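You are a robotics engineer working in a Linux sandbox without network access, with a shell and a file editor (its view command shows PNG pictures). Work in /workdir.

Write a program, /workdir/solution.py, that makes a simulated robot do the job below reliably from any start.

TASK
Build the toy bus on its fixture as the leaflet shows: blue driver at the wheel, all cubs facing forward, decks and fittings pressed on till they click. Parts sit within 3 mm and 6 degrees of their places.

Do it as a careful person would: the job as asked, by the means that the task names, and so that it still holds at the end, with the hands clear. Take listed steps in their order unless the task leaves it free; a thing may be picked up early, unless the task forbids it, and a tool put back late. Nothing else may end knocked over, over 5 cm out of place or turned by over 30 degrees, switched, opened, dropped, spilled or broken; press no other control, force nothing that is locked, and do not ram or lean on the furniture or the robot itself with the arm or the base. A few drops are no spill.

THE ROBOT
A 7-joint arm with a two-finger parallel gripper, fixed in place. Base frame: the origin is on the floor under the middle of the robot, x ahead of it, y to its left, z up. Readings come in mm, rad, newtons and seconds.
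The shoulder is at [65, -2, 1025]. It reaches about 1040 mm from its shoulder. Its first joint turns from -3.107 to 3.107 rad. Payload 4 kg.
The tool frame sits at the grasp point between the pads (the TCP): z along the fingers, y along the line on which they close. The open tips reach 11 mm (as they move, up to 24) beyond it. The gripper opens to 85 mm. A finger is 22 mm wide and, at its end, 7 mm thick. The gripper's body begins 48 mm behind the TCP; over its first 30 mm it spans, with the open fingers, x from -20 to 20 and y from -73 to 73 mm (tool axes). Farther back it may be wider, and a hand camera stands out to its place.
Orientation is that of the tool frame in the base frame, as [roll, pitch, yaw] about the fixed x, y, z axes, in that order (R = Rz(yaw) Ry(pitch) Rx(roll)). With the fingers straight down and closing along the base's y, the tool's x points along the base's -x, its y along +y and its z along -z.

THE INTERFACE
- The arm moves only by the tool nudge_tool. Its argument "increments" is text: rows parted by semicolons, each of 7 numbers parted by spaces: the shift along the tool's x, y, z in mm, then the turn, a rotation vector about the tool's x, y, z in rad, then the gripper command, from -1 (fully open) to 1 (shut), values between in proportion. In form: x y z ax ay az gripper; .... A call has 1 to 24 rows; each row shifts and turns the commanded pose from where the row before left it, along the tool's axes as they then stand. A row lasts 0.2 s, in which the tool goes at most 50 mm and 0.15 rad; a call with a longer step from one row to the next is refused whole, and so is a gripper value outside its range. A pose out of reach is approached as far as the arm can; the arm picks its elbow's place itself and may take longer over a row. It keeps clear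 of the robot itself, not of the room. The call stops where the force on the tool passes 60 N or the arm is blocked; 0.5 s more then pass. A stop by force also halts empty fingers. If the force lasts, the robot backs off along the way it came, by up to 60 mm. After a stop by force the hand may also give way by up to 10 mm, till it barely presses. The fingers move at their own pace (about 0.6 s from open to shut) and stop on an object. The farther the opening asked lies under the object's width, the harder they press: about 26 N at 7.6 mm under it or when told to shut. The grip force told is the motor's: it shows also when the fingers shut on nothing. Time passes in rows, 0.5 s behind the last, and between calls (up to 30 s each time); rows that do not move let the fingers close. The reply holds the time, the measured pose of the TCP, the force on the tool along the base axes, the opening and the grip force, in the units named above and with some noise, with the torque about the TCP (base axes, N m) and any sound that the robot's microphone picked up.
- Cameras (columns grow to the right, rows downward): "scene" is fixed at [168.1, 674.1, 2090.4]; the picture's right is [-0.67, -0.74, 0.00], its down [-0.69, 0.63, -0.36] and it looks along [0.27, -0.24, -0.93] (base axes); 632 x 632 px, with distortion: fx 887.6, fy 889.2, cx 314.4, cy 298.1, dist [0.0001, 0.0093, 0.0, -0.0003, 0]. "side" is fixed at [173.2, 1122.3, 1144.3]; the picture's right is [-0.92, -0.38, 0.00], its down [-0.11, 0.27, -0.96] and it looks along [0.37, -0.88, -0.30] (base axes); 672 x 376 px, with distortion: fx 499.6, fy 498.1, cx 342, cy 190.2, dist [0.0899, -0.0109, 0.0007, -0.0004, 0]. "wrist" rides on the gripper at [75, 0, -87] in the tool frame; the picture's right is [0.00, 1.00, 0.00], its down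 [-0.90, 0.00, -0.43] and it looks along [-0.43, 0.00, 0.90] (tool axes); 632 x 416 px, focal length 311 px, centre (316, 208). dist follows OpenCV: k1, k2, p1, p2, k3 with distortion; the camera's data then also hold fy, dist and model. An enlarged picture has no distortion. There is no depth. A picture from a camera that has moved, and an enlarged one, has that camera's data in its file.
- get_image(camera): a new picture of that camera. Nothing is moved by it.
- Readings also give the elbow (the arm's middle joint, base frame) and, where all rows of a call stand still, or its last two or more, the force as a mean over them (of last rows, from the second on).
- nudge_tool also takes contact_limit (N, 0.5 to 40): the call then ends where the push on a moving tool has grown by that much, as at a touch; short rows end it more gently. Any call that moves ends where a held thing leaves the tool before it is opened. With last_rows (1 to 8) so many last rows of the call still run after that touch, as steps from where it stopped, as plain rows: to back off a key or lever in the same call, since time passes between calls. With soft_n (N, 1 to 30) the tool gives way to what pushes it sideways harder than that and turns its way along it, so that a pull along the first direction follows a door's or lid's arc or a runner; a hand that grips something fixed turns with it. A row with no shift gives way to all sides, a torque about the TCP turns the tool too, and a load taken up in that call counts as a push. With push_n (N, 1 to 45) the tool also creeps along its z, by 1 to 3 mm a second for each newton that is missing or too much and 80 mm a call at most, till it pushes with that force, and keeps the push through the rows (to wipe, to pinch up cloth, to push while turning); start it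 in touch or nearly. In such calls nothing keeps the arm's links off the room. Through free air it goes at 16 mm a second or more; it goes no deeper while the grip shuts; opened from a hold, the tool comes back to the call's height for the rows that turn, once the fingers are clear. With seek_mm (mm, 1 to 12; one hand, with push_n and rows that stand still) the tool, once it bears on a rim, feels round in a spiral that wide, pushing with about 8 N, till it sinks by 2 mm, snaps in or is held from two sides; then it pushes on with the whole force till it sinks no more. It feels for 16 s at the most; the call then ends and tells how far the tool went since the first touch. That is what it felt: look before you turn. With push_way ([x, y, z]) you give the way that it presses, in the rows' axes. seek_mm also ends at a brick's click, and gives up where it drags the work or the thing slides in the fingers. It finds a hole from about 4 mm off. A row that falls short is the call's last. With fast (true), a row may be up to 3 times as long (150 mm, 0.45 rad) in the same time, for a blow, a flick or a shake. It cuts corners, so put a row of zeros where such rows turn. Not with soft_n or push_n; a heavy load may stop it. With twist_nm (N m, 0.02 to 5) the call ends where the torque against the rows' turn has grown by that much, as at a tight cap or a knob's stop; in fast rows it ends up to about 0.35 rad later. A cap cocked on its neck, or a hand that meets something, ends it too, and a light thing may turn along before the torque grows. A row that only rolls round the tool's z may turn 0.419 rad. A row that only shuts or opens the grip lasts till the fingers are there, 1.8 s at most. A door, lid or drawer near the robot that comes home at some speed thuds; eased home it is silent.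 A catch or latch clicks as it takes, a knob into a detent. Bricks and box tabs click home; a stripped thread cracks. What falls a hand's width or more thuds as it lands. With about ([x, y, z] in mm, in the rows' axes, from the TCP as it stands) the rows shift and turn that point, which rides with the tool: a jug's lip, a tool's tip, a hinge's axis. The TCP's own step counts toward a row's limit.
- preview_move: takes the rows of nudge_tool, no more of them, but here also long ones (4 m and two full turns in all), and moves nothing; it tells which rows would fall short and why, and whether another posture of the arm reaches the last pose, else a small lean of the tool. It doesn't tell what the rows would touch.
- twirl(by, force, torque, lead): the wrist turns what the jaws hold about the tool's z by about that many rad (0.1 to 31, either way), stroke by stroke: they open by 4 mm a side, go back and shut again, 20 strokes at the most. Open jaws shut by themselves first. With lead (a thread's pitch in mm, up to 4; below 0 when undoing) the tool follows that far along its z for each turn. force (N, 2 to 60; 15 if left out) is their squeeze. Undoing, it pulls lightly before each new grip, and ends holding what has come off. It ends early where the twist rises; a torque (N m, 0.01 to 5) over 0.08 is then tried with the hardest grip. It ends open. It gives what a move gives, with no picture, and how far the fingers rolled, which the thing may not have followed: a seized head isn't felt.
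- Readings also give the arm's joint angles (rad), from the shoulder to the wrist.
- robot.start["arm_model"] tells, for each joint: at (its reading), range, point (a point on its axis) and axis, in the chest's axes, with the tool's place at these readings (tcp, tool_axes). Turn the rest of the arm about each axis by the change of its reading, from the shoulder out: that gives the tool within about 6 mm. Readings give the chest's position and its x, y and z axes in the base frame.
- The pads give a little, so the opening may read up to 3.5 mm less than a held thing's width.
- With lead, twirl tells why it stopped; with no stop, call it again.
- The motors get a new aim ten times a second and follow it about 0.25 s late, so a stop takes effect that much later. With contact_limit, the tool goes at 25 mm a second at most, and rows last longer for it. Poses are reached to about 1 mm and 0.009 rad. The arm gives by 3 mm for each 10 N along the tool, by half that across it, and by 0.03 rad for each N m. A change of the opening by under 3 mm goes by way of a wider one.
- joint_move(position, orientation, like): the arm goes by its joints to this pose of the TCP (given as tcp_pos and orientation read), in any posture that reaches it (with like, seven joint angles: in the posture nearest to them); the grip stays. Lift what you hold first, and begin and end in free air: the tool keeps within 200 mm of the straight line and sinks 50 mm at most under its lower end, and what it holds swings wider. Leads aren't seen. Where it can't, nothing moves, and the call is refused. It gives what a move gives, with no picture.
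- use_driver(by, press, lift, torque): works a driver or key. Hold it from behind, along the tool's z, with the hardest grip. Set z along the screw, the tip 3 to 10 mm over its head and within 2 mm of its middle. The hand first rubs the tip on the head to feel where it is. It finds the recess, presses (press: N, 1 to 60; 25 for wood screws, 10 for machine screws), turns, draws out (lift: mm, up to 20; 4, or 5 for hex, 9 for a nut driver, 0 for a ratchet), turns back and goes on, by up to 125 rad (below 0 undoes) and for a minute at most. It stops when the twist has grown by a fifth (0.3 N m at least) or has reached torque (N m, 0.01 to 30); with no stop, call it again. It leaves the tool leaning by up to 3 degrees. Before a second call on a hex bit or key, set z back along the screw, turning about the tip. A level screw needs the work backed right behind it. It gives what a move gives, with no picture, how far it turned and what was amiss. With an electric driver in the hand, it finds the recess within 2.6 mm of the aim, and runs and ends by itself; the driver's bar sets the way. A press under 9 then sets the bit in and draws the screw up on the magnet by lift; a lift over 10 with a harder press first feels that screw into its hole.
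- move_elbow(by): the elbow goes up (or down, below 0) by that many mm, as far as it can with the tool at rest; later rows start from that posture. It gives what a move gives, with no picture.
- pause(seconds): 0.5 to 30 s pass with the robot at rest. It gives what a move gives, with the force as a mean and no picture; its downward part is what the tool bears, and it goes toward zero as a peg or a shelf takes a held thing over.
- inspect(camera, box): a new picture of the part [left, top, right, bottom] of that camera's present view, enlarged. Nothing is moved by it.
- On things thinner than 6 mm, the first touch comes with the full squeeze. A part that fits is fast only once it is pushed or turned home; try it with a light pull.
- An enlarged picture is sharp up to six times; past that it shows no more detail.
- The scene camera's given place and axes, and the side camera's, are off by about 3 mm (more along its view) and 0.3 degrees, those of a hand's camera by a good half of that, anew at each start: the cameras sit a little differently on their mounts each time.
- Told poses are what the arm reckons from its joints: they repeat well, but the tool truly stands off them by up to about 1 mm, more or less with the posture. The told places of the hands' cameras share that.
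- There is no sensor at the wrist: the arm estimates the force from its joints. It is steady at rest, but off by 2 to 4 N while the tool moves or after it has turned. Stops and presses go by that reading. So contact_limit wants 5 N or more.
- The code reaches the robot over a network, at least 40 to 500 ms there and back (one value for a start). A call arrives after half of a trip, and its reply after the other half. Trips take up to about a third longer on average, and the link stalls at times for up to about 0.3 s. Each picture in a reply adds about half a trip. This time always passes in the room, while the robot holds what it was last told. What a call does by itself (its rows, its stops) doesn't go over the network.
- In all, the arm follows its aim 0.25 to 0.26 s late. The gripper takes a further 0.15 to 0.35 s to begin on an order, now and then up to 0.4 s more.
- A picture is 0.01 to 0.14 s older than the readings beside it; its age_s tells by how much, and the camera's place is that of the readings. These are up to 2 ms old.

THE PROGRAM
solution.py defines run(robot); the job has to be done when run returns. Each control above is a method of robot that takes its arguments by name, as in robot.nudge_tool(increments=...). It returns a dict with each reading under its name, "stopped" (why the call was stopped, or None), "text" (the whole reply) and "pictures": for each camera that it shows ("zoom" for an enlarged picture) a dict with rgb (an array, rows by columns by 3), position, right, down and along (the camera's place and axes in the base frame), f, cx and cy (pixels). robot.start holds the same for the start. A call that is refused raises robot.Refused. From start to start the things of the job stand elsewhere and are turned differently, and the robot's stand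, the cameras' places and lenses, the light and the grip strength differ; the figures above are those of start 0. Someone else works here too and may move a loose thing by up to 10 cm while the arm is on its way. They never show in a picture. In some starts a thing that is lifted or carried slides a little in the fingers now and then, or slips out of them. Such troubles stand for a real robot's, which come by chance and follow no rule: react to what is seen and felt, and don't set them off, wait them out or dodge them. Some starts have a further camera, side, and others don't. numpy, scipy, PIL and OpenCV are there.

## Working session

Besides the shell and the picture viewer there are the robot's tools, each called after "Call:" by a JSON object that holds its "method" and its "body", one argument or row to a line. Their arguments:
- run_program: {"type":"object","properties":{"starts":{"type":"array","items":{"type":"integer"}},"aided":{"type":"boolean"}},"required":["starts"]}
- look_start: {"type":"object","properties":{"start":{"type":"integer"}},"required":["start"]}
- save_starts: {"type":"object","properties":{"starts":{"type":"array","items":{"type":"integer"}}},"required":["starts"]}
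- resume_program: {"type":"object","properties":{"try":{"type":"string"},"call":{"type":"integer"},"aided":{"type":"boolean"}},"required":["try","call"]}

Start 0 reads:
time_s: 0.0
tcp_pos: [203.1, 413.4, 1021.5]
orientation: [-3.141, 0.002, 3.14]
force: [0.0, 0.0, 0.0]
torque: [0.0, 0.0, 0.0]
gripper_width: 85.3
gripper_force: 0.0
joint angles: [1.196, 0.332, -0.054, 1.536, 0.019, 1.274, 1.888]
elbow: [115.0, 125.1, 1422.8]
chest position: [0.1, 0.2, 1024.8]
chest axes: [[1.0, 0.0, 0.0], [0.0, 1.0, 0.0], [0.0, 0.0, 1.0]]
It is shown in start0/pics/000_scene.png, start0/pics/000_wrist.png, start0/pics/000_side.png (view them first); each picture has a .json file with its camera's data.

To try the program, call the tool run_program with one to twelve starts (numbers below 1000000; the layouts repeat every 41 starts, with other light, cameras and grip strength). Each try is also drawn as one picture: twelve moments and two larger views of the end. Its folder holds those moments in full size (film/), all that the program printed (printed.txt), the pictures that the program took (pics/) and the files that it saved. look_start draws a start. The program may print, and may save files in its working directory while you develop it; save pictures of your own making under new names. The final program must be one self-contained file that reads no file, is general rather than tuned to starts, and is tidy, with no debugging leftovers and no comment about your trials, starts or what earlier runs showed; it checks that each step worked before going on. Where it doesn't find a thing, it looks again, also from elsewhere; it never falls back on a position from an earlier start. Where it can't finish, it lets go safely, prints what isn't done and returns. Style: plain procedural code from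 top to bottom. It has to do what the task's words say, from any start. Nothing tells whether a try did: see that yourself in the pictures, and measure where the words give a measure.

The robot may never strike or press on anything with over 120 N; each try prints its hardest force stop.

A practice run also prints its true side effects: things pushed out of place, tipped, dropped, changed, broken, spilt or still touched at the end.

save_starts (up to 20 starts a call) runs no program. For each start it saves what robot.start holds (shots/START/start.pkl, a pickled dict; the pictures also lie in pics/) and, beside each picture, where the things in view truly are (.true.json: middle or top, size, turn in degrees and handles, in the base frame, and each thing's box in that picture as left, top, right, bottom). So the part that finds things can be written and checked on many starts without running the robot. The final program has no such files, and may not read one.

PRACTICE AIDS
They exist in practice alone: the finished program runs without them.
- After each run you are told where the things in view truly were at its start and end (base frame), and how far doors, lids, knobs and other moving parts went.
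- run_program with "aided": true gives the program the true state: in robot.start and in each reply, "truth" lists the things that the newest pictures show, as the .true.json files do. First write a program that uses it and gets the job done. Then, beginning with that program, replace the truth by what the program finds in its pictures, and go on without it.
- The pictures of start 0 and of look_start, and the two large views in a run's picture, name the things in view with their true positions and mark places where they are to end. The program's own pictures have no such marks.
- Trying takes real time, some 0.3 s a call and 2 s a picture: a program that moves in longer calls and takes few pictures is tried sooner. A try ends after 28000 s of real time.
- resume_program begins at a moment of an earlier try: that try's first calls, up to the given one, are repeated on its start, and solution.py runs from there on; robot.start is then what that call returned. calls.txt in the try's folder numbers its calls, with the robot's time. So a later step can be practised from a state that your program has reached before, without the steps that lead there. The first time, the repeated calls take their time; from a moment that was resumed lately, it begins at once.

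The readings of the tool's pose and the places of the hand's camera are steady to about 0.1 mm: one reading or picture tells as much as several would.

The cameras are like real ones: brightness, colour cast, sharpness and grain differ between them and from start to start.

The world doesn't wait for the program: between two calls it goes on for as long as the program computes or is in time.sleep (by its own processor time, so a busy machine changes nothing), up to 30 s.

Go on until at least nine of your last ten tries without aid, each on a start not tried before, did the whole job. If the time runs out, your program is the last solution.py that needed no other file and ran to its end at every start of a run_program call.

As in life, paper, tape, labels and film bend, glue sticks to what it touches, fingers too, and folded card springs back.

```bash
cd /workdir; ls -laR . | head -50; cat start0/pics/*.json; nproc; free -g; python3 -c "import cv2, scipy, numpy; print(cv2.__version__, scipy.__version__, numpy.__version__)"
```

```text
.:
total 16
drwxr-xr-x  4 agent agent 4096 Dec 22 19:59 .
drwxr-xr-x 22 root  root  4096 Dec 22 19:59 ..
drwxr-xr-x  2 agent agent 4096 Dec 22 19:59 pics
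drwxr-xr-x  3 agent agent 4096 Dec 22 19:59 start0

./pics:
total 8
drwxr-xr-x 2 agent agent 4096 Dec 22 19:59 .
drwxr-xr-x 4 agent agent 4096 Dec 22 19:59 ..

./start0:
total 12
drwxr-xr-x 3 agent agent 4096 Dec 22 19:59 .
drwxr-xr-x 4 agent agent 4096 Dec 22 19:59 ..
drwxr-xr-x 2 agent agent 4096 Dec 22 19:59 pics

./start0/pics:
total 1380
drwxr-xr-x 2 agent agent   4096 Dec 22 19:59 .
drwxr-xr-x 3 agent agent   4096 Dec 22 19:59 ..
-rw-r--r-- 1 agent agent    271 Jan  1  1970 000_scene.json
-rw-r--r-- 1 agent agent 577202 Jan  1  1970 000_scene.png
-rw-r--r-- 1 agent agent    276 Jan  1  1970 000_side.json
-rw-r--r-- 1 agent agent 400853 Jan  1  1970 000_side.png
-rw-r--r-- 1 agent agent    191 Jan  1  1970 000_wrist.json
-rw-r--r-- 1 agent agent 411884 Jan  1  1970 000_wrist.png
{"position": [168.1, 674.1, 2090.4], "right": [-0.6741, -0.7386, 0.0], "down": [-0.6885, 0.6284, -0.3621], "along": [0.2675, -0.2441, -0.9321], "f": 887.6, "cx": 314.4, "cy": 298.1, "fy": 889.2, "dist": [0.0001, 0.0093, 0.0, -0.0003, 0], "model": "radial", "age_s": 0.06}{"position": [173.2, 1122.3, 1144.3], "right": [-0.9236, -0.3834, 0.0], "down": [-0.1135, 0.2733, -0.9552], "along": [0.3662, -0.8822, -0.296], "f": 499.6, "cx": 342.0, "cy": 190.2, "fy": 498.1, "dist": [0.0899, -0.0109, 0.0007, -0.0004, 0], "model": "radial", "age_s": 0.049}{"position": [128.3, 413.3, 1109.5], "right": [0.0017, 1.0, 0.0028], "down": [0.9023, -0.0028, 0.431], "along": [0.431, 0.0017, -0.9023], "f": 311.2, "cx": 316.0, "cy": 208.0, "age_s": 0.039}2
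               total        used        free      shared  buff/cache   available
Mem:               3           0           3           0           0           3
Swap:              0           0           0
4.12.0 1.16.1 2.3.5
```

View /workdir/start0/pics/000_scene.png

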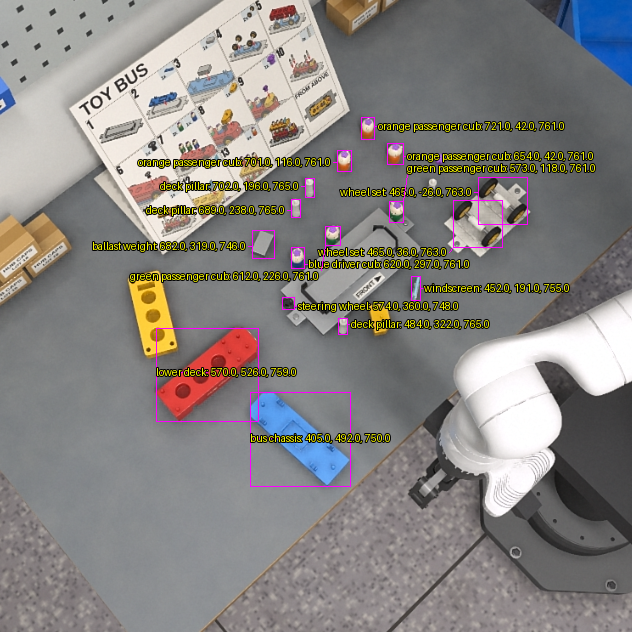

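View /workdir/start0/pics/000_wrist.png

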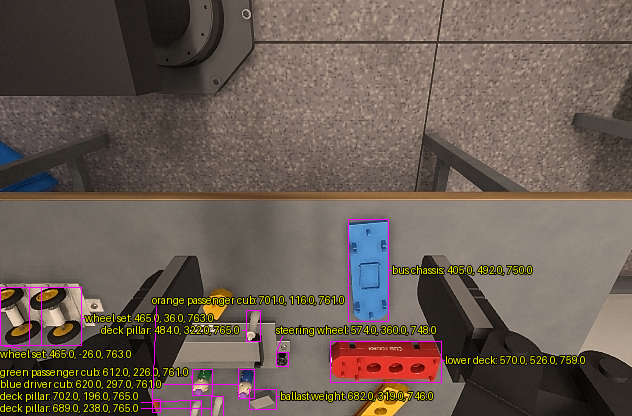

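View /workdir/start0/pics/000_side.png

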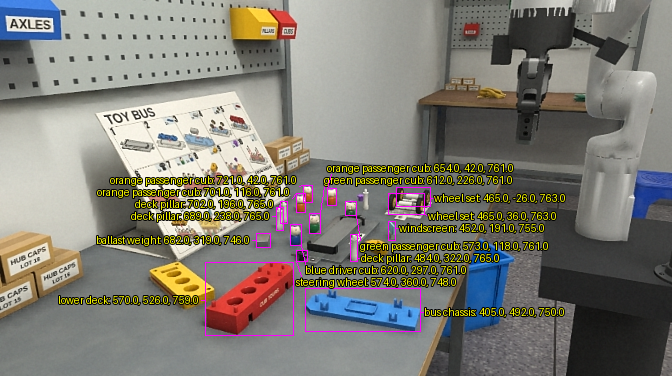

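Call:
{"method": "save_starts", "body": {
  "starts": [0,1,2,3,4,5,6,7,8,9,10,11,12,13,14,15,16,17,18,19]
}}

```text
shots/0: start.pkl, pics/000_scene.true.json, pics/000_wrist.true.json, pics/000_side.true.json
shots/1: start.pkl, pics/000_scene.true.json, pics/000_wrist.true.json, pics/000_side.true.json
shots/2: start.pkl, pics/000_scene.true.json, pics/000_wrist.true.json, pics/000_side.true.json
shots/3: start.pkl, pics/000_scene.true.json, pics/000_wrist.true.json, pics/000_side.true.json
shots/4: start.pkl, pics/000_scene.true.json, pics/000_wrist.true.json, pics/000_side.true.json
shots/5: start.pkl, pics/000_scene.true.json, pics/000_wrist.true.json, pics/000_side.true.json
shots/6: start.pkl, pics/000_scene.true.json, pics/000_wrist.true.json, pics/000_side.true.json
shots/7: start.pkl, pics/000_scene.true.json, pics/000_wrist.true.json, pics/000_side.true.json
shots/8: start.pkl, pics/000_scene.true.json, pics/000_wrist.true.json, pics/000_side.true.json
shots/9: start.pkl, pics/000_scene.true.json, pics/000_wrist.true.json, pics/000_side.true.json
shots/10: start.pkl, pics/000_scene.true.json, pics/000_wrist.true.json, pics/000_side.true.json
shots/11: start.pkl, pics/000_scene.true.json, pics/000_wrist.true.json, pics/000_side.true.json
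shots/12: start.pkl, pics/000_scene.true.json, pics/000_wrist.true.json, pics/000_side.true.json
shots/13: start.pkl, pics/000_scene.true.json, pics/000_wrist.true.json, pics/000_side.true.json
shots/14: start.pkl, pics/000_scene.true.json, pics/000_wrist.true.json, pics/000_side.true.json
shots/15: start.pkl, pics/000_scene.true.json, pics/000_wrist.true.json, pics/000_side.true.json
shots/16: start.pkl, pics/000_scene.true.json, pics/000_wrist.true.json, pics/000_side.true.json
shots/17: start.pkl, pics/000_scene.true.json, pics/000_wrist.true.json, pics/000_side.true.json
shots/18: start.pkl, pics/000_scene.true.json, pics/000_wrist.true.json, pics/000_side.true.json
shots/19: start.pkl, pics/000_scene.true.json, pics/000_wrist.true.json, pics/000_side.true.json
```

```bash
cd /workdir; ls -R shots/0; cat shots/0/pics/*scene.true.json; python3 -c "
import pickle
d=pickle.load(open('shots/0/start.pkl','rb'))
for k,v in d.items():
    if k=='pictures':
        for c in v: print(c,{a:(b if a!='rgb' else b.shape) for a,b in v[c].items()})
    else: print(k,v)
"
```

```text
shots/0:
pics
start.pkl

shots/0/pics:
000_scene.json
000_scene.png
000_scene.true.json
000_side.json
000_side.png
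000_side.true.json
000_wrist.json
000_wrist.png
000_wrist.true.json
{"time_s": 0.0, "things": [{"name": "bus chassis", "centre": [405.0, 492.0, 750.0], "size": [170.0, 52.0, 21.0], "yaw": 6.0, "tilt": 0, "foot_top_z": [740.0, 761.0], "box": [250, 392, 350, 486]}, {"name": "ballast weight", "centre": [682.0, 319.0, 746.0], "size": [40.0, 24.0, 13.0], "yaw": -64.0, "tilt": 0, "foot_top_z": [740.0, 753.0], "box": [252, 230, 274, 258]}, {"name": "wheel set", "centre": [465.0, 36.0, 763.0], "size": [40.0, 40.0, 76.0], "yaw": -90.0, "tilt": 90, "foot_top_z": [743.0, 783.0], "box": [453, 200, 502, 247]}, {"name": "wheel set", "centre": [465.0, -26.0, 763.0], "size": [40.0, 40.0, 76.0], "yaw": -90.0, "tilt": 90, "foot_top_z": [743.0, 783.0], "box": [478, 177, 527, 224]}, {"name": "windscreen", "centre": [452.0, 191.0, 755.0], "size": [8.0, 34.0, 31.0], "yaw": 34.0, "tilt": 0, "foot_top_z": [740.0, 771.0], "box": [411, 276, 420, 300]}, {"name": "blue driver cub", "centre": [620.0, 297.0, 761.0], "size": [26.0, 22.0, 42.0], "yaw": -51.0, "tilt": 0, "foot_top_z": [740.0, 782.0], "box": [291, 247, 304, 268]}, {"name": "green passenger cub", "centre": [612.0, 226.0, 761.0], "size": [26.0, 22.0, 42.0], "yaw": -91.0, "tilt": 0, "foot_top_z": [740.0, 782.0], "box": [325, 226, 340, 245]}, {"name": "green passenger cub", "centre": [573.0, 118.0, 761.0], "size": [26.0, 22.0, 42.0], "yaw": -173.0, "tilt": 0, "foot_top_z": [740.0, 782.0], "box": [389, 201, 403, 222]}, {"name": "orange passenger cub", "centre": [701.0, 116.0, 761.0], "size": [26.0, 22.0, 42.0], "yaw": -74.0, "tilt": 0, "foot_top_z": [740.0, 782.0], "box": [337, 150, 351, 171]}, {"name": "orange passenger cub", "centre": [721.0, 42.0, 761.0], "size": [26.0, 22.0, 42.0], "yaw": 133.0, "tilt": 0, "foot_top_z": [740.0, 782.0], "box":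 [361, 117, 374, 139]}, {"name": "orange passenger cub", "centre": [654.0, 42.0, 761.0], "size": [26.0, 22.0, 42.0], "yaw": 61.0, "tilt": 0, "foot_top_z": [740.0, 782.0], "box": [387, 143, 403, 164]}, {"name": "lower deck", "centre": [570.0, 526.0, 759.0], "size": [170.0, 52.0, 38.0], "yaw": -91.0, "tilt": 0, "foot_top_z": [740.0, 778.0], "box": [156, 328, 258, 421]}, {"name": "steering wheel", "centre": [574.0, 360.0, 748.0], "size": [19.0, 19.0, 16.0], "yaw": -70.0, "tilt": 0, "foot_top_z": [740.0, 756.0], "box": [282, 297, 294, 309]}, {"name": "deck pillar", "centre": [484.0, 322.0, 765.0], "size": [14.0, 14.0, 50.0], "yaw": 44.0, "tilt": 0, "foot_top_z": [740.0, 790.0], "box": [338, 318, 347, 334]}, {"name": "deck pillar", "centre": [689.0, 238.0, 765.0], "size": [14.0, 14.0, 50.0], "yaw": -13.0, "tilt": 0, "foot_top_z": [740.0, 790.0], "box": [291, 199, 300, 217]}, {"name": "deck pillar", "centre": [702.0, 196.0, 765.0], "size": [14.0, 14.0, 50.0], "yaw": 116.0, "tilt": 0, "foot_top_z": [740.0, 790.0], "box": [305, 178, 314, 197]}]}stopped None
text time_s: 0.0
tcp_pos: [203.1, 413.4, 1021.5]
orientation: [-3.141, 0.002, 3.14]
force: [0.0, 0.0, 0.0]
torque: [0.0, 0.0, 0.0]
gripper_width: 85.3
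gripper_force: 0.0
joint angles: [1.196, 0.332, -0.054, 1.536, 0.019, 1.274, 1.888]
elbow: [115.0, 125.1, 1422.8]
chest position: [0.1, 0.2, 1024.8]
chest axes: [[1.0, 0.0, 0.0], [0.0, 1.0, 0.0], [0.0, 0.0, 1.0]]
time_s 0.0
tcp_pos [203.1, 413.4, 1021.5]
orientation [-3.141, 0.002, 3.14]
force [0.0, 0.0, 0.0]
torque [0.0, 0.0, 0.0]
gripper_width 85.3
gripper_force 0.0
joint angles [1.196, 0.332, -0.054, 1.536, 0.019, 1.274, 1.888]
elbow [115.0, 125.1, 1422.8]
chest position [0.1, 0.2, 1024.8]
chest axes [[1.0, 0.0, 0.0], [0.0, 1.0, 0.0], [0.0, 0.0, 1.0]]
scene {'position': array([ 168.1,  674.1, 2090.4]), 'right': array([-0.6741, -0.7386,  0.    ]), 'down': array([-0.6885,  0.6284, -0.3621]), 'along': array([ 0.2675, -0.2441, -0.9321]), 'f': 887.6, 'cx': 314.4, 'cy': 298.1, 'fy': 889.2, 'dist': array([ 0.0001,  0.0093,  0.    , -0.0003,  0.    ]), 'model': 'radial', 'age_s': 0.06, 'rgb': (632, 632, 3)}
wrist {'position': array([ 128.3,  413.3, 1109.5]), 'right': array([0.0017, 1.    , 0.0028]), 'down': array([ 0.9023, -0.0028,  0.431 ]), 'along': array([ 0.431 ,  0.0017, -0.9023]), 'f': 311.2, 'cx': 316.0, 'cy': 208.0, 'age_s': 0.039, 'rgb': (416, 632, 3)}
side {'position': array([ 173.2, 1122.3, 1144.3]), 'right': array([-0.9236, -0.3834,  0.    ]), 'down': array([-0.1135,  0.2733, -0.9552]), 'along': array([ 0.3662, -0.8822, -0.296 ]), 'f': 499.6, 'cx': 342.0, 'cy': 190.2, 'fy': 498.1, 'dist': array([ 0.0899, -0.0109,  0.0007, -0.0004,  0.    ]), 'model': 'radial', 'age_s': 0.049, 'rgb': (376, 672, 3)}
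arm_model {'at': [1.19573, 0.33231, -0.05445, 1.53519, 0.01937, 1.27357, 1.88775], 'range': [[-3.05433, 3.05433], [-2.19911, 2.19911], [-3.05433, 3.05433], [0.03491, 2.53073], [-3.05433, 3.05433], [-2.04204, 2.04204], [-3.05433, 3.05433]], 'point': [[60.0, 0.0, -128.4], [65.0, -2.0, 0.0], [96.1, 59.6, 198.9], [115.2, 125.4, 397.9], [171.5, 316.8, 337.1], [203.0, 413.1, 306.2], [203.0, 413.3, 138.8]], 'axis': [[0.0, 0.0, 1.0], [-0.9305, 0.3663, 0.0], [-0.1195, -0.3036, -0.9453], [-0.948, 0.3179, 0.0177], [-0.2992, -0.9084, 0.2919], [-0.9499, 0.3126, -0.0007], [-0.001, -0.0008, 1.0]], 'slides': [False, False, False, False, False, False, False], 'tcp': [203.2, 413.4, -3.3], 'tool_axes': [[-1.0, 0.001, -0.001], [0.001, 1.0, 0.0008], [0.001, 0.0008, -1.0]]}
```

```bash
cd /workdir; cat > solution.py <<'E'
import numpy as np
from PIL import Image
def run(robot):
    def z(cam, box, name):
        r = robot.inspect(camera=cam, box=box)
        p = r['pictures']['zoom']
        print(name, {k:v for k,v in p.items() if k!='rgb'}, p['rgb'].shape, r['time_s'] if 'time_s' in r else r['text'])
    z('scene',[60,0,360,260],'leaf')
    z('scene',[60,60,200,200],'leaf')
    z('scene',[160,0,300,140],'leaf')
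    z('scene',[220,30,360,170],'leaf')
    z('scene',[130,120,270,260],'leaf')
    z('scene',[270,190,430,350],'fix')
    z('scene',[430,160,540,270],'wheels')
    z('side',[90,80,300,230],'leaf')
    z('side',[140,240,320,345],'decks')
    z('side',[290,270,430,345],'chassis')
    z('side',[290,200,400,275],'fix')
E
mkdir -p dev; python3 - <<'E'
import json,glob
for s in range(20):
    names={}
    for f in glob.glob(f'/workdir/shots/{s}/pics/*.true.json'):
        for t in json.load(open(f))['things']:
            names[(t['name'],tuple(t['centre']))]=t
    print('START',s, len(names))
    if s<4:
      for k,t in sorted(names.items()): print('  ',{a:b for a,b in t.items() if a!='box'})
E
```

```text
START 0 16
   {'name': 'ballast weight', 'centre': [682.0, 319.0, 746.0], 'size': [40.0, 24.0, 13.0], 'yaw': -64.0, 'tilt': 0, 'foot_top_z': [740.0, 753.0]}
   {'name': 'blue driver cub', 'centre': [620.0, 297.0, 761.0], 'size': [26.0, 22.0, 42.0], 'yaw': -51.0, 'tilt': 0, 'foot_top_z': [740.0, 782.0]}
   {'name': 'bus chassis', 'centre': [405.0, 492.0, 750.0], 'size': [170.0, 52.0, 21.0], 'yaw': 6.0, 'tilt': 0, 'foot_top_z': [740.0, 761.0]}
   {'name': 'deck pillar', 'centre': [484.0, 322.0, 765.0], 'size': [14.0, 14.0, 50.0], 'yaw': 44.0, 'tilt': 0, 'foot_top_z': [740.0, 790.0]}
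   {'name': 'deck pillar', 'centre': [689.0, 238.0, 765.0], 'size': [14.0, 14.0, 50.0], 'yaw': -13.0, 'tilt': 0, 'foot_top_z': [740.0, 790.0]}
   {'name': 'deck pillar', 'centre': [702.0, 196.0, 765.0], 'size': [14.0, 14.0, 50.0], 'yaw': 116.0, 'tilt': 0, 'foot_top_z': [740.0, 790.0]}
   {'name': 'green passenger cub', 'centre': [573.0, 118.0, 761.0], 'size': [26.0, 22.0, 42.0], 'yaw': -173.0, 'tilt': 0, 'foot_top_z': [740.0, 782.0]}
   {'name': 'green passenger cub', 'centre': [612.0, 226.0, 761.0], 'size': [26.0, 22.0, 42.0], 'yaw': -91.0, 'tilt': 0, 'foot_top_z': [740.0, 782.0]}
   {'name': 'lower deck', 'centre': [570.0, 526.0, 759.0], 'size': [170.0, 52.0, 38.0], 'yaw': -91.0, 'tilt': 0, 'foot_top_z': [740.0, 778.0]}
   {'name': 'orange passenger cub', 'centre': [654.0, 42.0, 761.0], 'size': [26.0, 22.0, 42.0], 'yaw': 61.0, 'tilt': 0, 'foot_top_z': [740.0, 782.0]}
   {'name': 'orange passenger cub', 'centre': [701.0, 116.0, 761.0], 'size': [26.0, 22.0, 42.0], 'yaw': -74.0, 'tilt': 0, 'foot_top_z': [740.0, 782.0]}
   {'name': 'orange passenger cub', 'centre': [721.0, 42.0, 761.0], 'size': [26.0, 22.0, 42.0], 'yaw': 133.0, 'tilt': 0, 'foot_top_z': [740.0, 782.0]}
   {'name': 'steering wheel', 'centre': [574.0, 360.0, 748.0], 'size': [19.0, 19.0, 16.0], 'yaw': -70.0, 'tilt': 0, 'foot_top_z': [740.0, 756.0]}
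   {'name': 'wheel set', 'centre': [465.0, -26.0, 763.0], 'size': [40.0, 40.0, 76.0], 'yaw': -90.0, 'tilt': 90, 'foot_top_z': [743.0, 783.0]}
   {'name': 'wheel set', 'centre': [465.0, 36.0, 763.0], 'size': [40.0, 40.0, 76.0], 'yaw': -90.0, 'tilt': 90, 'foot_top_z': [743.0, 783.0]}
   {'name': 'windscreen', 'centre': [452.0, 191.0, 755.0], 'size': [8.0, 34.0, 31.0], 'yaw': 34.0, 'tilt': 0, 'foot_top_z': [740.0, 771.0]}
START 1 16
   {'name': 'ballast weight', 'centre': [327.0, 144.0, 746.0], 'size': [40.0, 24.0, 13.0], 'yaw': -53.0, 'tilt': 0, 'foot_top_z': [740.0, 753.0]}
   {'name': 'blue driver cub', 'centre': [580.0, 329.0, 761.0], 'size': [26.0, 22.0, 42.0], 'yaw': -105.0, 'tilt': 0, 'foot_top_z': [740.0, 782.0]}
   {'name': 'bus chassis', 'centre': [334.0, 550.0, 750.0], 'size': [170.0, 52.0, 21.0], 'yaw': 27.0, 'tilt': 0, 'foot_top_z': [740.0, 761.0]}
   {'name': 'deck pillar', 'centre': [358.0, 199.0, 765.0], 'size': [14.0, 14.0, 50.0], 'yaw': -114.0, 'tilt': 0, 'foot_top_z': [740.0, 790.0]}
   {'name': 'deck pillar', 'centre': [489.0, -67.0, 765.0], 'size': [14.0, 14.0, 50.0], 'yaw': 24.0, 'tilt': 0, 'foot_top_z': [740.0, 790.0]}
   {'name': 'deck pillar', 'centre': [632.0, -110.0, 765.0], 'size': [14.0, 14.0, 50.0], 'yaw': 166.0, 'tilt': 0, 'foot_top_z': [740.0, 790.0]}
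   {'name': 'green passenger cub', 'centre': [613.0, 246.0, 761.0], 'size': [26.0, 22.0, 42.0], 'yaw': -13.0, 'tilt': 0, 'foot_top_z': [740.0, 782.0]}
   {'name': 'green passenger cub', 'centre': [641.0, 148.0, 761.0], 'size': [26.0, 22.0, 42.0], 'yaw': -35.0, 'tilt': 0, 'foot_top_z': [740.0, 782.0]}
   {'name': 'lower deck', 'centre': [468.0, 458.0, 759.0], 'size': [170.0, 52.0, 38.0], 'yaw': -93.0, 'tilt': 0, 'foot_top_z': [740.0, 778.0]}
   {'name': 'orange passenger cub', 'centre': [541.0, 46.0, 761.0], 'size': [26.0, 22.0, 42.0], 'yaw': 163.0, 'tilt': 0, 'foot_top_z': [740.0, 782.0]}
   {'name': 'orange passenger cub', 'centre': [580.0, 168.0, 761.0], 'size': [26.0, 22.0, 42.0], 'yaw': -166.0, 'tilt': 0, 'foot_top_z': [740.0, 782.0]}
   {'name': 'orange passenger cub', 'centre': [595.0, -25.0, 761.0], 'size': [26.0, 22.0, 42.0], 'yaw': 180.0, 'tilt': 0, 'foot_top_z': [740.0, 782.0]}
   {'name': 'steering wheel', 'centre': [327.0, 328.0, 748.0], 'size': [19.0, 19.0, 16.0], 'yaw': -62.0, 'tilt': 0, 'foot_top_z': [740.0, 756.0]}
   {'name': 'wheel set', 'centre': [415.0, -26.0, 763.0], 'size': [40.0, 40.0, 76.0], 'yaw': -90.0, 'tilt': 90, 'foot_top_z': [743.0, 783.0]}
   {'name': 'wheel set', 'centre': [415.0, 36.0, 763.0], 'size': [40.0, 40.0, 76.0], 'yaw': -90.0, 'tilt': 90, 'foot_top_z': [743.0, 783.0]}
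   {'name': 'windscreen', 'centre': [547.0, 592.0, 755.0], 'size': [8.0, 34.0, 31.0], 'yaw': -57.0, 'tilt': 0, 'foot_top_z': [740.0, 771.0]}
START 2 16
   {'name': 'ballast weight', 'centre': [382.0, 355.0, 746.0], 'size': [40.0, 24.0, 13.0], 'yaw': -22.0, 'tilt': 0, 'foot_top_z': [740.0, 753.0]}
   {'name': 'blue driver cub', 'centre': [701.0, 222.0, 761.0], 'size': [26.0, 22.0, 42.0], 'yaw': -44.0, 'tilt': 0, 'foot_top_z': [740.0, 782.0]}
   {'name': 'bus chassis', 'centre': [464.0, 397.0, 750.0], 'size': [170.0, 52.0, 21.0], 'yaw': -91.0, 'tilt': 0, 'foot_top_z': [740.0, 761.0]}
   {'name': 'deck pillar', 'centre': [475.0, 86.0, 765.0], 'size': [14.0, 14.0, 50.0], 'yaw': 73.0, 'tilt': 0, 'foot_top_z': [740.0, 790.0]}
   {'name': 'deck pillar', 'centre': [501.0, -258.0, 765.0], 'size': [14.0, 14.0, 50.0], 'yaw': -168.0, 'tilt': 0, 'foot_top_z': [740.0, 790.0]}
   {'name': 'deck pillar', 'centre': [665.0, -63.0, 765.0], 'size': [14.0, 14.0, 50.0], 'yaw': 66.0, 'tilt': 0, 'foot_top_z': [740.0, 790.0]}
   {'name': 'green passenger cub', 'centre': [646.0, 69.0, 761.0], 'size': [26.0, 22.0, 42.0], 'yaw': 156.0, 'tilt': 0, 'foot_top_z': [740.0, 782.0]}
   {'name': 'green passenger cub', 'centre': [673.0, 161.0, 761.0], 'size': [26.0, 22.0, 42.0], 'yaw': -142.0, 'tilt': 0, 'foot_top_z': [740.0, 782.0]}
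   {'name': 'lower deck', 'centre': [538.0, 412.0, 759.0], 'size': [170.0, 52.0, 38.0], 'yaw': -91.0, 'tilt': 0, 'foot_top_z': [740.0, 778.0]}
   {'name': 'orange passenger cub', 'centre': [670.0, -117.0, 761.0], 'size': [26.0, 22.0, 42.0], 'yaw': -67.0, 'tilt': 0, 'foot_top_z': [740.0, 782.0]}
   {'name': 'orange passenger cub', 'centre': [706.0, -39.0, 761.0], 'size': [26.0, 22.0, 42.0], 'yaw': 6.0, 'tilt': 0, 'foot_top_z': [740.0, 782.0]}
   {'name': 'orange passenger cub', 'centre': [730.0, 57.0, 761.0], 'size': [26.0, 22.0, 42.0], 'yaw': 72.0, 'tilt': 0, 'foot_top_z': [740.0, 782.0]}
   {'name': 'steering wheel', 'centre': [411.0, 168.0, 748.0], 'size': [19.0, 19.0, 16.0], 'yaw': -50.0, 'tilt': 0, 'foot_top_z': [740.0, 756.0]}
   {'name': 'wheel set', 'centre': [465.0, -126.0, 763.0], 'size': [40.0, 40.0, 76.0], 'yaw': -90.0, 'tilt': 90, 'foot_top_z': [743.0, 783.0]}
   {'name': 'wheel set', 'centre': [465.0, -64.0, 763.0], 'size': [40.0, 40.0, 76.0], 'yaw': -90.0, 'tilt': 90, 'foot_top_z': [743.0, 783.0]}
   {'name': 'windscreen', 'centre': [592.0, 267.0, 755.0], 'size': [8.0, 34.0, 31.0], 'yaw': -32.0, 'tilt': 0, 'foot_top_z': [740.0, 771.0]}
START 3 16
   {'name': 'ballast weight', 'centre': [425.0, 129.0, 746.0], 'size': [40.0, 24.0, 13.0], 'yaw': -54.0, 'tilt': 0, 'foot_top_z': [740.0, 753.0]}
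   {'name': 'blue driver cub', 'centre': [677.0, 177.0, 761.0], 'size': [26.0, 22.0, 42.0], 'yaw': -30.0, 'tilt': 0, 'foot_top_z': [740.0, 782.0]}
   {'name': 'bus chassis', 'centre': [379.0, 356.0, 750.0], 'size': [170.0, 52.0, 21.0], 'yaw': -99.0, 'tilt': 0, 'foot_top_z': [740.0, 761.0]}
   {'name': 'deck pillar', 'centre': [477.0, 71.0, 765.0], 'size': [14.0, 14.0, 50.0], 'yaw': 108.0, 'tilt': 0, 'foot_top_z': [740.0, 790.0]}
   {'name': 'deck pillar', 'centre': [605.0, -101.0, 765.0], 'size': [14.0, 14.0, 50.0], 'yaw': 152.0, 'tilt': 0, 'foot_top_z': [740.0, 790.0]}
   {'name': 'deck pillar', 'centre': [627.0, 280.0, 765.0], 'size': [14.0, 14.0, 50.0], 'yaw': -75.0, 'tilt': 0, 'foot_top_z': [740.0, 790.0]}
   {'name': 'green passenger cub', 'centre': [630.0, 156.0, 761.0], 'size': [26.0, 22.0, 42.0], 'yaw': -178.0, 'tilt': 0, 'foot_top_z': [740.0, 782.0]}
   {'name': 'green passenger cub', 'centre': [680.0, 128.0, 761.0], 'size': [26.0, 22.0, 42.0], 'yaw': -80.0, 'tilt': 0, 'foot_top_z': [740.0, 782.0]}
   {'name': 'lower deck', 'centre': [522.0, 475.0, 759.0], 'size': [170.0, 52.0, 38.0], 'yaw': -78.0, 'tilt': 0, 'foot_top_z': [740.0, 778.0]}
   {'name': 'orange passenger cub', 'centre': [558.0, -27.0, 761.0], 'size': [26.0, 22.0, 42.0], 'yaw': -180.0, 'tilt': 0, 'foot_top_z': [740.0, 782.0]}
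   {'name': 'orange passenger cub', 'centre': [629.0, 70.0, 761.0], 'size': [26.0, 22.0, 42.0], 'yaw': 92.0, 'tilt': 0, 'foot_top_z': [740.0, 782.0]}
   {'name': 'orange passenger cub', 'centre': [675.0, -49.0, 761.0], 'size': [26.0, 22.0, 42.0], 'yaw': -10.0, 'tilt': 0, 'foot_top_z': [740.0, 782.0]}
   {'name': 'steering wheel', 'centre': [491.0, 172.0, 748.0], 'size': [19.0, 19.0, 16.0], 'yaw': -93.0, 'tilt': 0, 'foot_top_z': [740.0, 756.0]}
   {'name': 'wheel set', 'centre': [465.0, -76.0, 763.0], 'size': [40.0, 40.0, 76.0], 'yaw': -90.0, 'tilt': 90, 'foot_top_z': [743.0, 783.0]}
   {'name': 'wheel set', 'centre': [465.0, -14.0, 763.0], 'size': [40.0, 40.0, 76.0], 'yaw': -90.0, 'tilt': 90, 'foot_top_z': [743.0, 783.0]}
   {'name': 'windscreen', 'centre': [520.0, 338.0, 755.0], 'size': [8.0, 34.0, 31.0], 'yaw': -20.0, 'tilt': 0, 'foot_top_z': [740.0, 771.0]}
START 4 16
START 5 16
START 6 16
START 7 16
START 8 16
START 9 16
START 10 16
START 11 16
START 12 16
START 13 16
START 14 16
START 15 16
START 16 16
START 17 16
START 18 16
START 19 16
```

Call:
{"method": "run_program", "body": {
  "starts": [0],
  "aided": true
}}

```text
start 0: the program ran to its end; ended at 3 s after 11 calls; force stops 0; side effects: none; picture: runs/002_start0/film.png
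truly, at the start (base frame, mm): bus chassis middle [405.0, 492.0, 750.0], turned 6.0 degrees; ballast weight middle [682.0, 319.0, 746.0], turned -64.0 degrees; wheel set middle [465.0, 36.0, 763.0], turned -90.0 degrees; wheel set middle [465.0, -26.0, 763.0], turned -90.0 degrees; windscreen middle [452.0, 191.0, 755.0], turned 34.0 degrees; blue driver cub middle [620.0, 297.0, 761.0], turned -51.0 degrees; green passenger cub middle [612.0, 226.0, 761.0], turned -91.0 degrees; green passenger cub middle [573.0, 118.0, 761.0], turned -173.0 degrees; orange passenger cub middle [701.0, 116.0, 761.0], turned -74.0 degrees; orange passenger cub middle [721.0, 42.0, 761.0], turned 133.0 degrees; orange passenger cub middle [654.0, 42.0, 761.0], turned 61.0 degrees; lower deck middle [570.0, 526.0, 759.0], turned -91.0 degrees; steering wheel middle [574.0, 360.0, 748.0], turned -70.0 degrees; deck pillar middle [484.0, 322.0, 765.0], turned 44.0 degrees; deck pillar middle [689.0, 238.0, 765.0], turned -13.0 degrees; deck pillar middle [702.0, 196.0, 765.0], turned 116.0 degrees
truly, at the end (base frame, mm): bus chassis middle [405.0, 492.0, 750.0], turned 6.0 degrees; ballast weight middle [682.0, 319.0, 746.0], turned -64.0 degrees; wheel set middle [465.0, 36.0, 763.0], turned -90.0 degrees; wheel set middle [465.0, -26.0, 763.0], turned -90.0 degrees; windscreen middle [452.0, 191.0, 755.0], turned 34.0 degrees; blue driver cub middle [620.0, 297.0, 761.0], turned -51.0 degrees; green passenger cub middle [612.0, 226.0, 761.0], turned -91.0 degrees; green passenger cub middle [573.0, 118.0, 761.0], turned -173.0 degrees; orange passenger cub middle [701.0, 116.0, 761.0], turned -74.0 degrees; orange passenger cub middle [721.0, 42.0, 761.0], turned 133.0 degrees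; orange passenger cub middle [654.0, 42.0, 761.0], turned 61.0 degrees; lower deck middle [570.0, 526.0, 759.0], turned -91.0 degrees; steering wheel middle [574.0, 360.0, 748.0], turned -70.0 degrees; deck pillar middle [484.0, 322.0, 765.0], turned 44.0 degrees; deck pillar middle [689.0, 238.0, 765.0], turned -13.0 degrees; deck pillar middle [702.0, 196.0, 765.0], turned 116.0 degrees
, 'cy': 1343.8, 'age_s': 0.086} (632, 632, 3) 4.51 times; it has an f, cx and cy of its own
leaf {'position': array([ 168.1,  674.1, 2090.4]), 'right': array([-0.6741, -0.7386,  0.    ]), 'down': array([-0.6885,  0.6284, -0.3621]), 'along': array([ 0.2675, -0.2441, -0.9321]), 'f': 4007.1, 'cx': 425.9, 'cy': 1208.5, 'age_s': 0.058} (632, 632, 3) 4.51 times; it has an f, cx and cy of its own
leaf {'position': array([ 168.1,  674.1, 2090.4]), 'right': array([-0.6741, -0.7386,  0.    ]), 'down': array([-0.6885,  0.6284, -0.3621]), 'along': array([ 0.2675, -0.2441, -0.9321]), 'f': 4007.1, 'cx': 832.2, 'cy': 802.9, 'age_s': 0.041} (632, 632, 3) 4.51 times; it has an f, cx and cy of its own
fix {'position': array([ 168.1,  674.1, 2090.4]), 'right': array([-0.6741, -0.7386,  0.    ]), 'down': array([-0.6885,  0.6284, -0.3621]), 'along': array([ 0.2675, -0.2441, -0.9321]), 'f': 3505.7, 'cx': 175.1, 'cy': 426.7, 'age_s': 0.034} (632, 632, 3) 3.95 times; it has an f, cx and cy of its own
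wheels {'position': array([ 168.1,  674.1, 2090.4]), 'right': array([-0.6741, -0.7386,  0.    ]), 'down': array([-0.6885,  0.6284, -0.3621]), 'along': array([ 0.2675, -0.2441, -0.9321]), 'f': 5097.7, 'cx': -664.3, 'cy': 792.5, 'age_s': 0.073} (632, 632, 3) 5.74 times; it has an f, cx and cy of its own
leaf {'position': array([ 173.2, 1122.3, 1144.3]), 'right': array([-0.9236, -0.3834,  0.    ]), 'down': array([-0.1135,  0.2733, -0.9552]), 'along': array([ 0.3662, -0.8822, -0.296 ]), 'f': 1259.0, 'cx': 699.3, 'cy': 277.2, 'age_s': 0.045} (378, 672, 3) 2.52 times; it has an f, cx and cy of its own
decks {'position': array([ 173.2, 1122.3, 1144.3]), 'right': array([-0.9236, -0.3834,  0.    ]), 'down': array([-0.1135,  0.2733, -0.9552]), 'along': array([ 0.3662, -0.8822, -0.296 ]), 'f': 1801.2, 'cx': 733.9, 'cy': -177.2, 'age_s': 0.064} (378, 672, 3) 3.61 times; it has an f, cx and cy of its own
chassis {'position': array([ 173.2, 1122.3, 1144.3]), 'right': array([-0.9236, -0.3834,  0.    ]), 'down': array([-0.1135,  0.2733, -0.9552]), 'along': array([ 0.3662, -0.8822, -0.296 ]), 'f': 2407.8, 'cx': 249.7, 'cy': -374.0, 'age_s': 0.084} (378, 672, 3) 4.82 times; it has an f, cx and cy of its own
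fix {'position': array([ 173.2, 1122.3, 1144.3]), 'right': array([-0.9236, -0.3834,  0.    ]), 'down': array([-0.1135,  0.2733, -0.9552]), 'along': array([ 0.3662, -0.8822, -0.296 ]), 'f': 2515.2, 'cx': 320.8, 'cy': -49.3, 'age_s': 0.093} (378, 672, 3) 5.03 times; it has an f, cx and cy of its own
```

```bash
cd /workdir; ls -R runs/002_start0; cat runs/002_start0/calls.txt; head -c 1000 runs/002_start0/printed.txt
```

```text
runs/002_start0:
calls.txt
film
film.png
pics
printed.txt
solution.py

runs/002_start0/film:
00_0s.png
01_0s.png
02_0s.png
03_0s.png
04_0s.png
05_0s.png
06_3s.png
07_3s.png
08_3s.png
09_3s.png
10_3s.png
11_3s.png

runs/002_start0/pics:
000_scene.json
000_scene.png
000_side.json
000_side.png
000_wrist.json
000_wrist.png
001_zoom.json
001_zoom.png
002_zoom.json
002_zoom.png
003_zoom.json
003_zoom.png
004_zoom.json
004_zoom.png
005_zoom.json
005_zoom.png
006_zoom.json
006_zoom.png
007_zoom.json
007_zoom.png
008_zoom.json
008_zoom.png
009_zoom.json
009_zoom.png
010_zoom.json
010_zoom.png
011_zoom.json
011_zoom.png
1 0.1 s inspect
2 0.3 s inspect
3 0.6 s inspect
4 0.8 s inspect
5 1.1 s inspect
6 1.3 s inspect
7 1.6 s inspect
8 1.8 s inspect
9 2.0 s inspect
10 2.2 s inspect
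11 2.5 s inspect
leaf {'position': array([ 168.1,  674.1, 2090.4]), 'right': array([-0.6741, -0.7386,  0.    ]), 'down': array([-0.6885,  0.6284, -0.3621]), 'along': array([ 0.2675, -0.2441, -0.9321]), 'f': 1869.8, 'cx': 535.7, 'cy': 669.3, 'age_s': 0.094} (632, 632, 3) 2.11 times; it has an f, cx and cy of its own
leaf {'position': array([ 168.1,  674.1, 2090.4]), 'right': array([-0.6741, -0.7386,  0.    ]), 'down': array([-0.6885,  0.6284, -0.3621]), 'along': array([ 0.2675, -0.2441, -0.9321]), 'f': 4009.5, 'cx': 1148.5, 'cy': 1073.8, 'age_s': 0.036} (632, 632, 3) 4.52 times; it has an f, cx and cy of its own
leaf {'position': array([ 168.1,  674.1, 2090.4]), 'right': array([-0.6741, -0.7386,  0.    ]), 'down': array([-0.6885,  0.6284, -0.3621]), 'along': array([ 0.2675, -0.2441, -0.9321]), 'f': 4007.1, 'cx': 696.6, 'cy': 1343.8, 'age_s': 0.086} (632, 632, 3) 4.51 times; it has an f, cx and cy of its own
leaf {'position': array([ 168.1,  674.1, 2090.4]), 'right': array([-0.6741, -0.7386,  0.    ]), '
```

View /workdir/runs/002_start0/film.png

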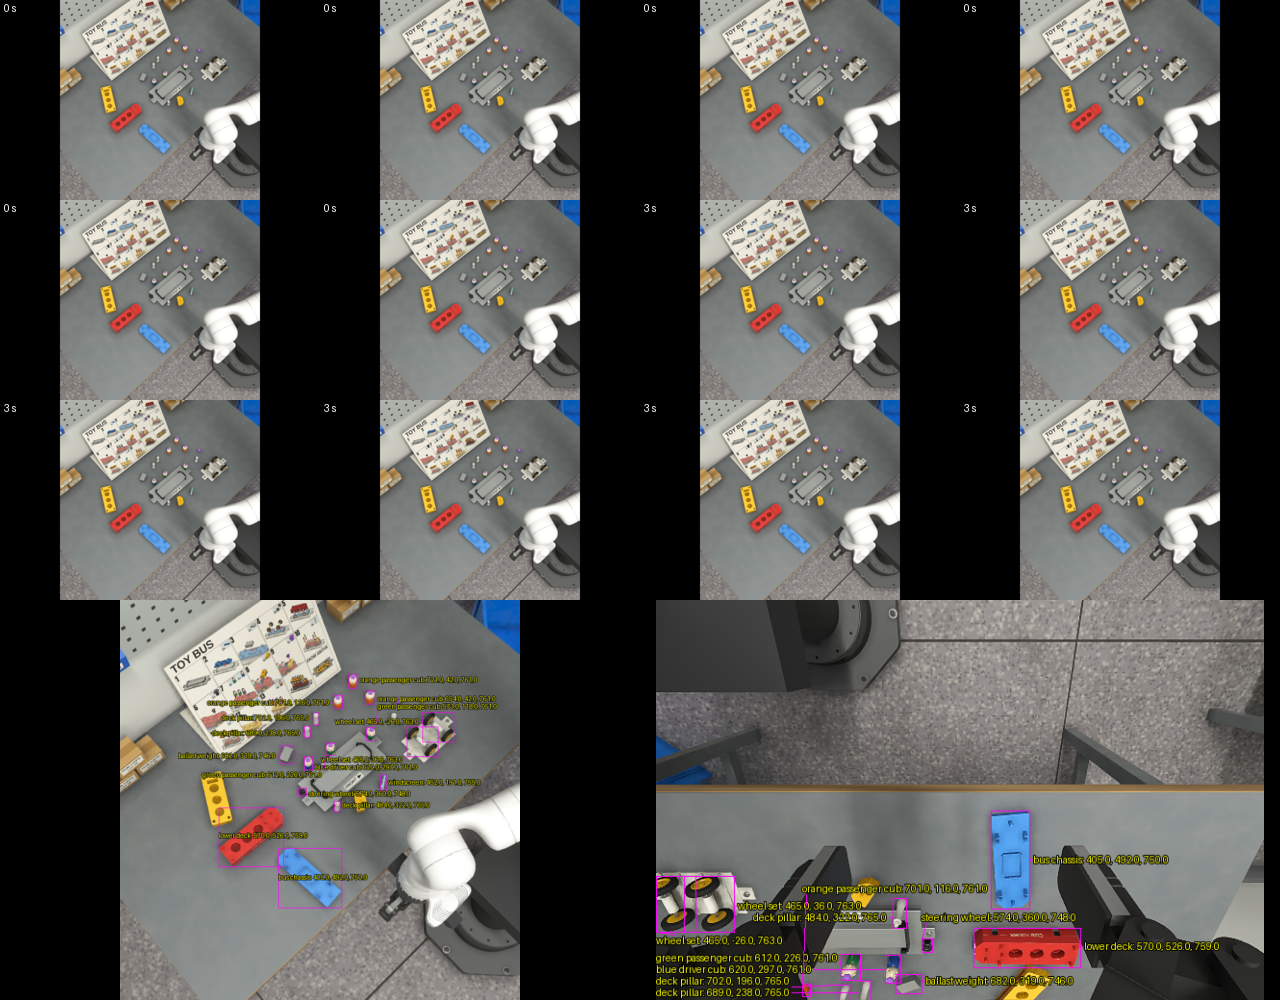

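```bash
cd /workdir; cat > dev/mont.py <<'E'
import sys
from PIL import Image
def mont(files,out,cols=2,scale=1.0):
    ims=[Image.open(f).convert('RGB') for f in files]
    ims=[i.resize((int(i.width*scale),int(i.height*scale)),Image.LANCZOS) for i in ims]
    w=max(i.width for i in ims);h=max(i.height for i in ims)
    rows=(len(ims)+cols-1)//cols
    M=Image.new('RGB',(w*cols,h*rows))
    for k,i in enumerate(ims): M.paste(i,((k%cols)*w,(k//cols)*h))
    M.save(out)
if __name__=='__main__':
    mont(sys.argv[4:],sys.argv[1],int(sys.argv[2]),float(sys.argv[3]))
E
P=runs/002_start0/pics; python3 dev/mont.py dev/m1.png 2 1 $P/00[2-5]_zoom.png;  python3 dev/mont.py dev/m2.png 2 1 $P/00[67]_zoom.png $P/009_zoom.png $P/01[01]_zoom.png $P/008_zoom.png
```

```text
(no output)
```

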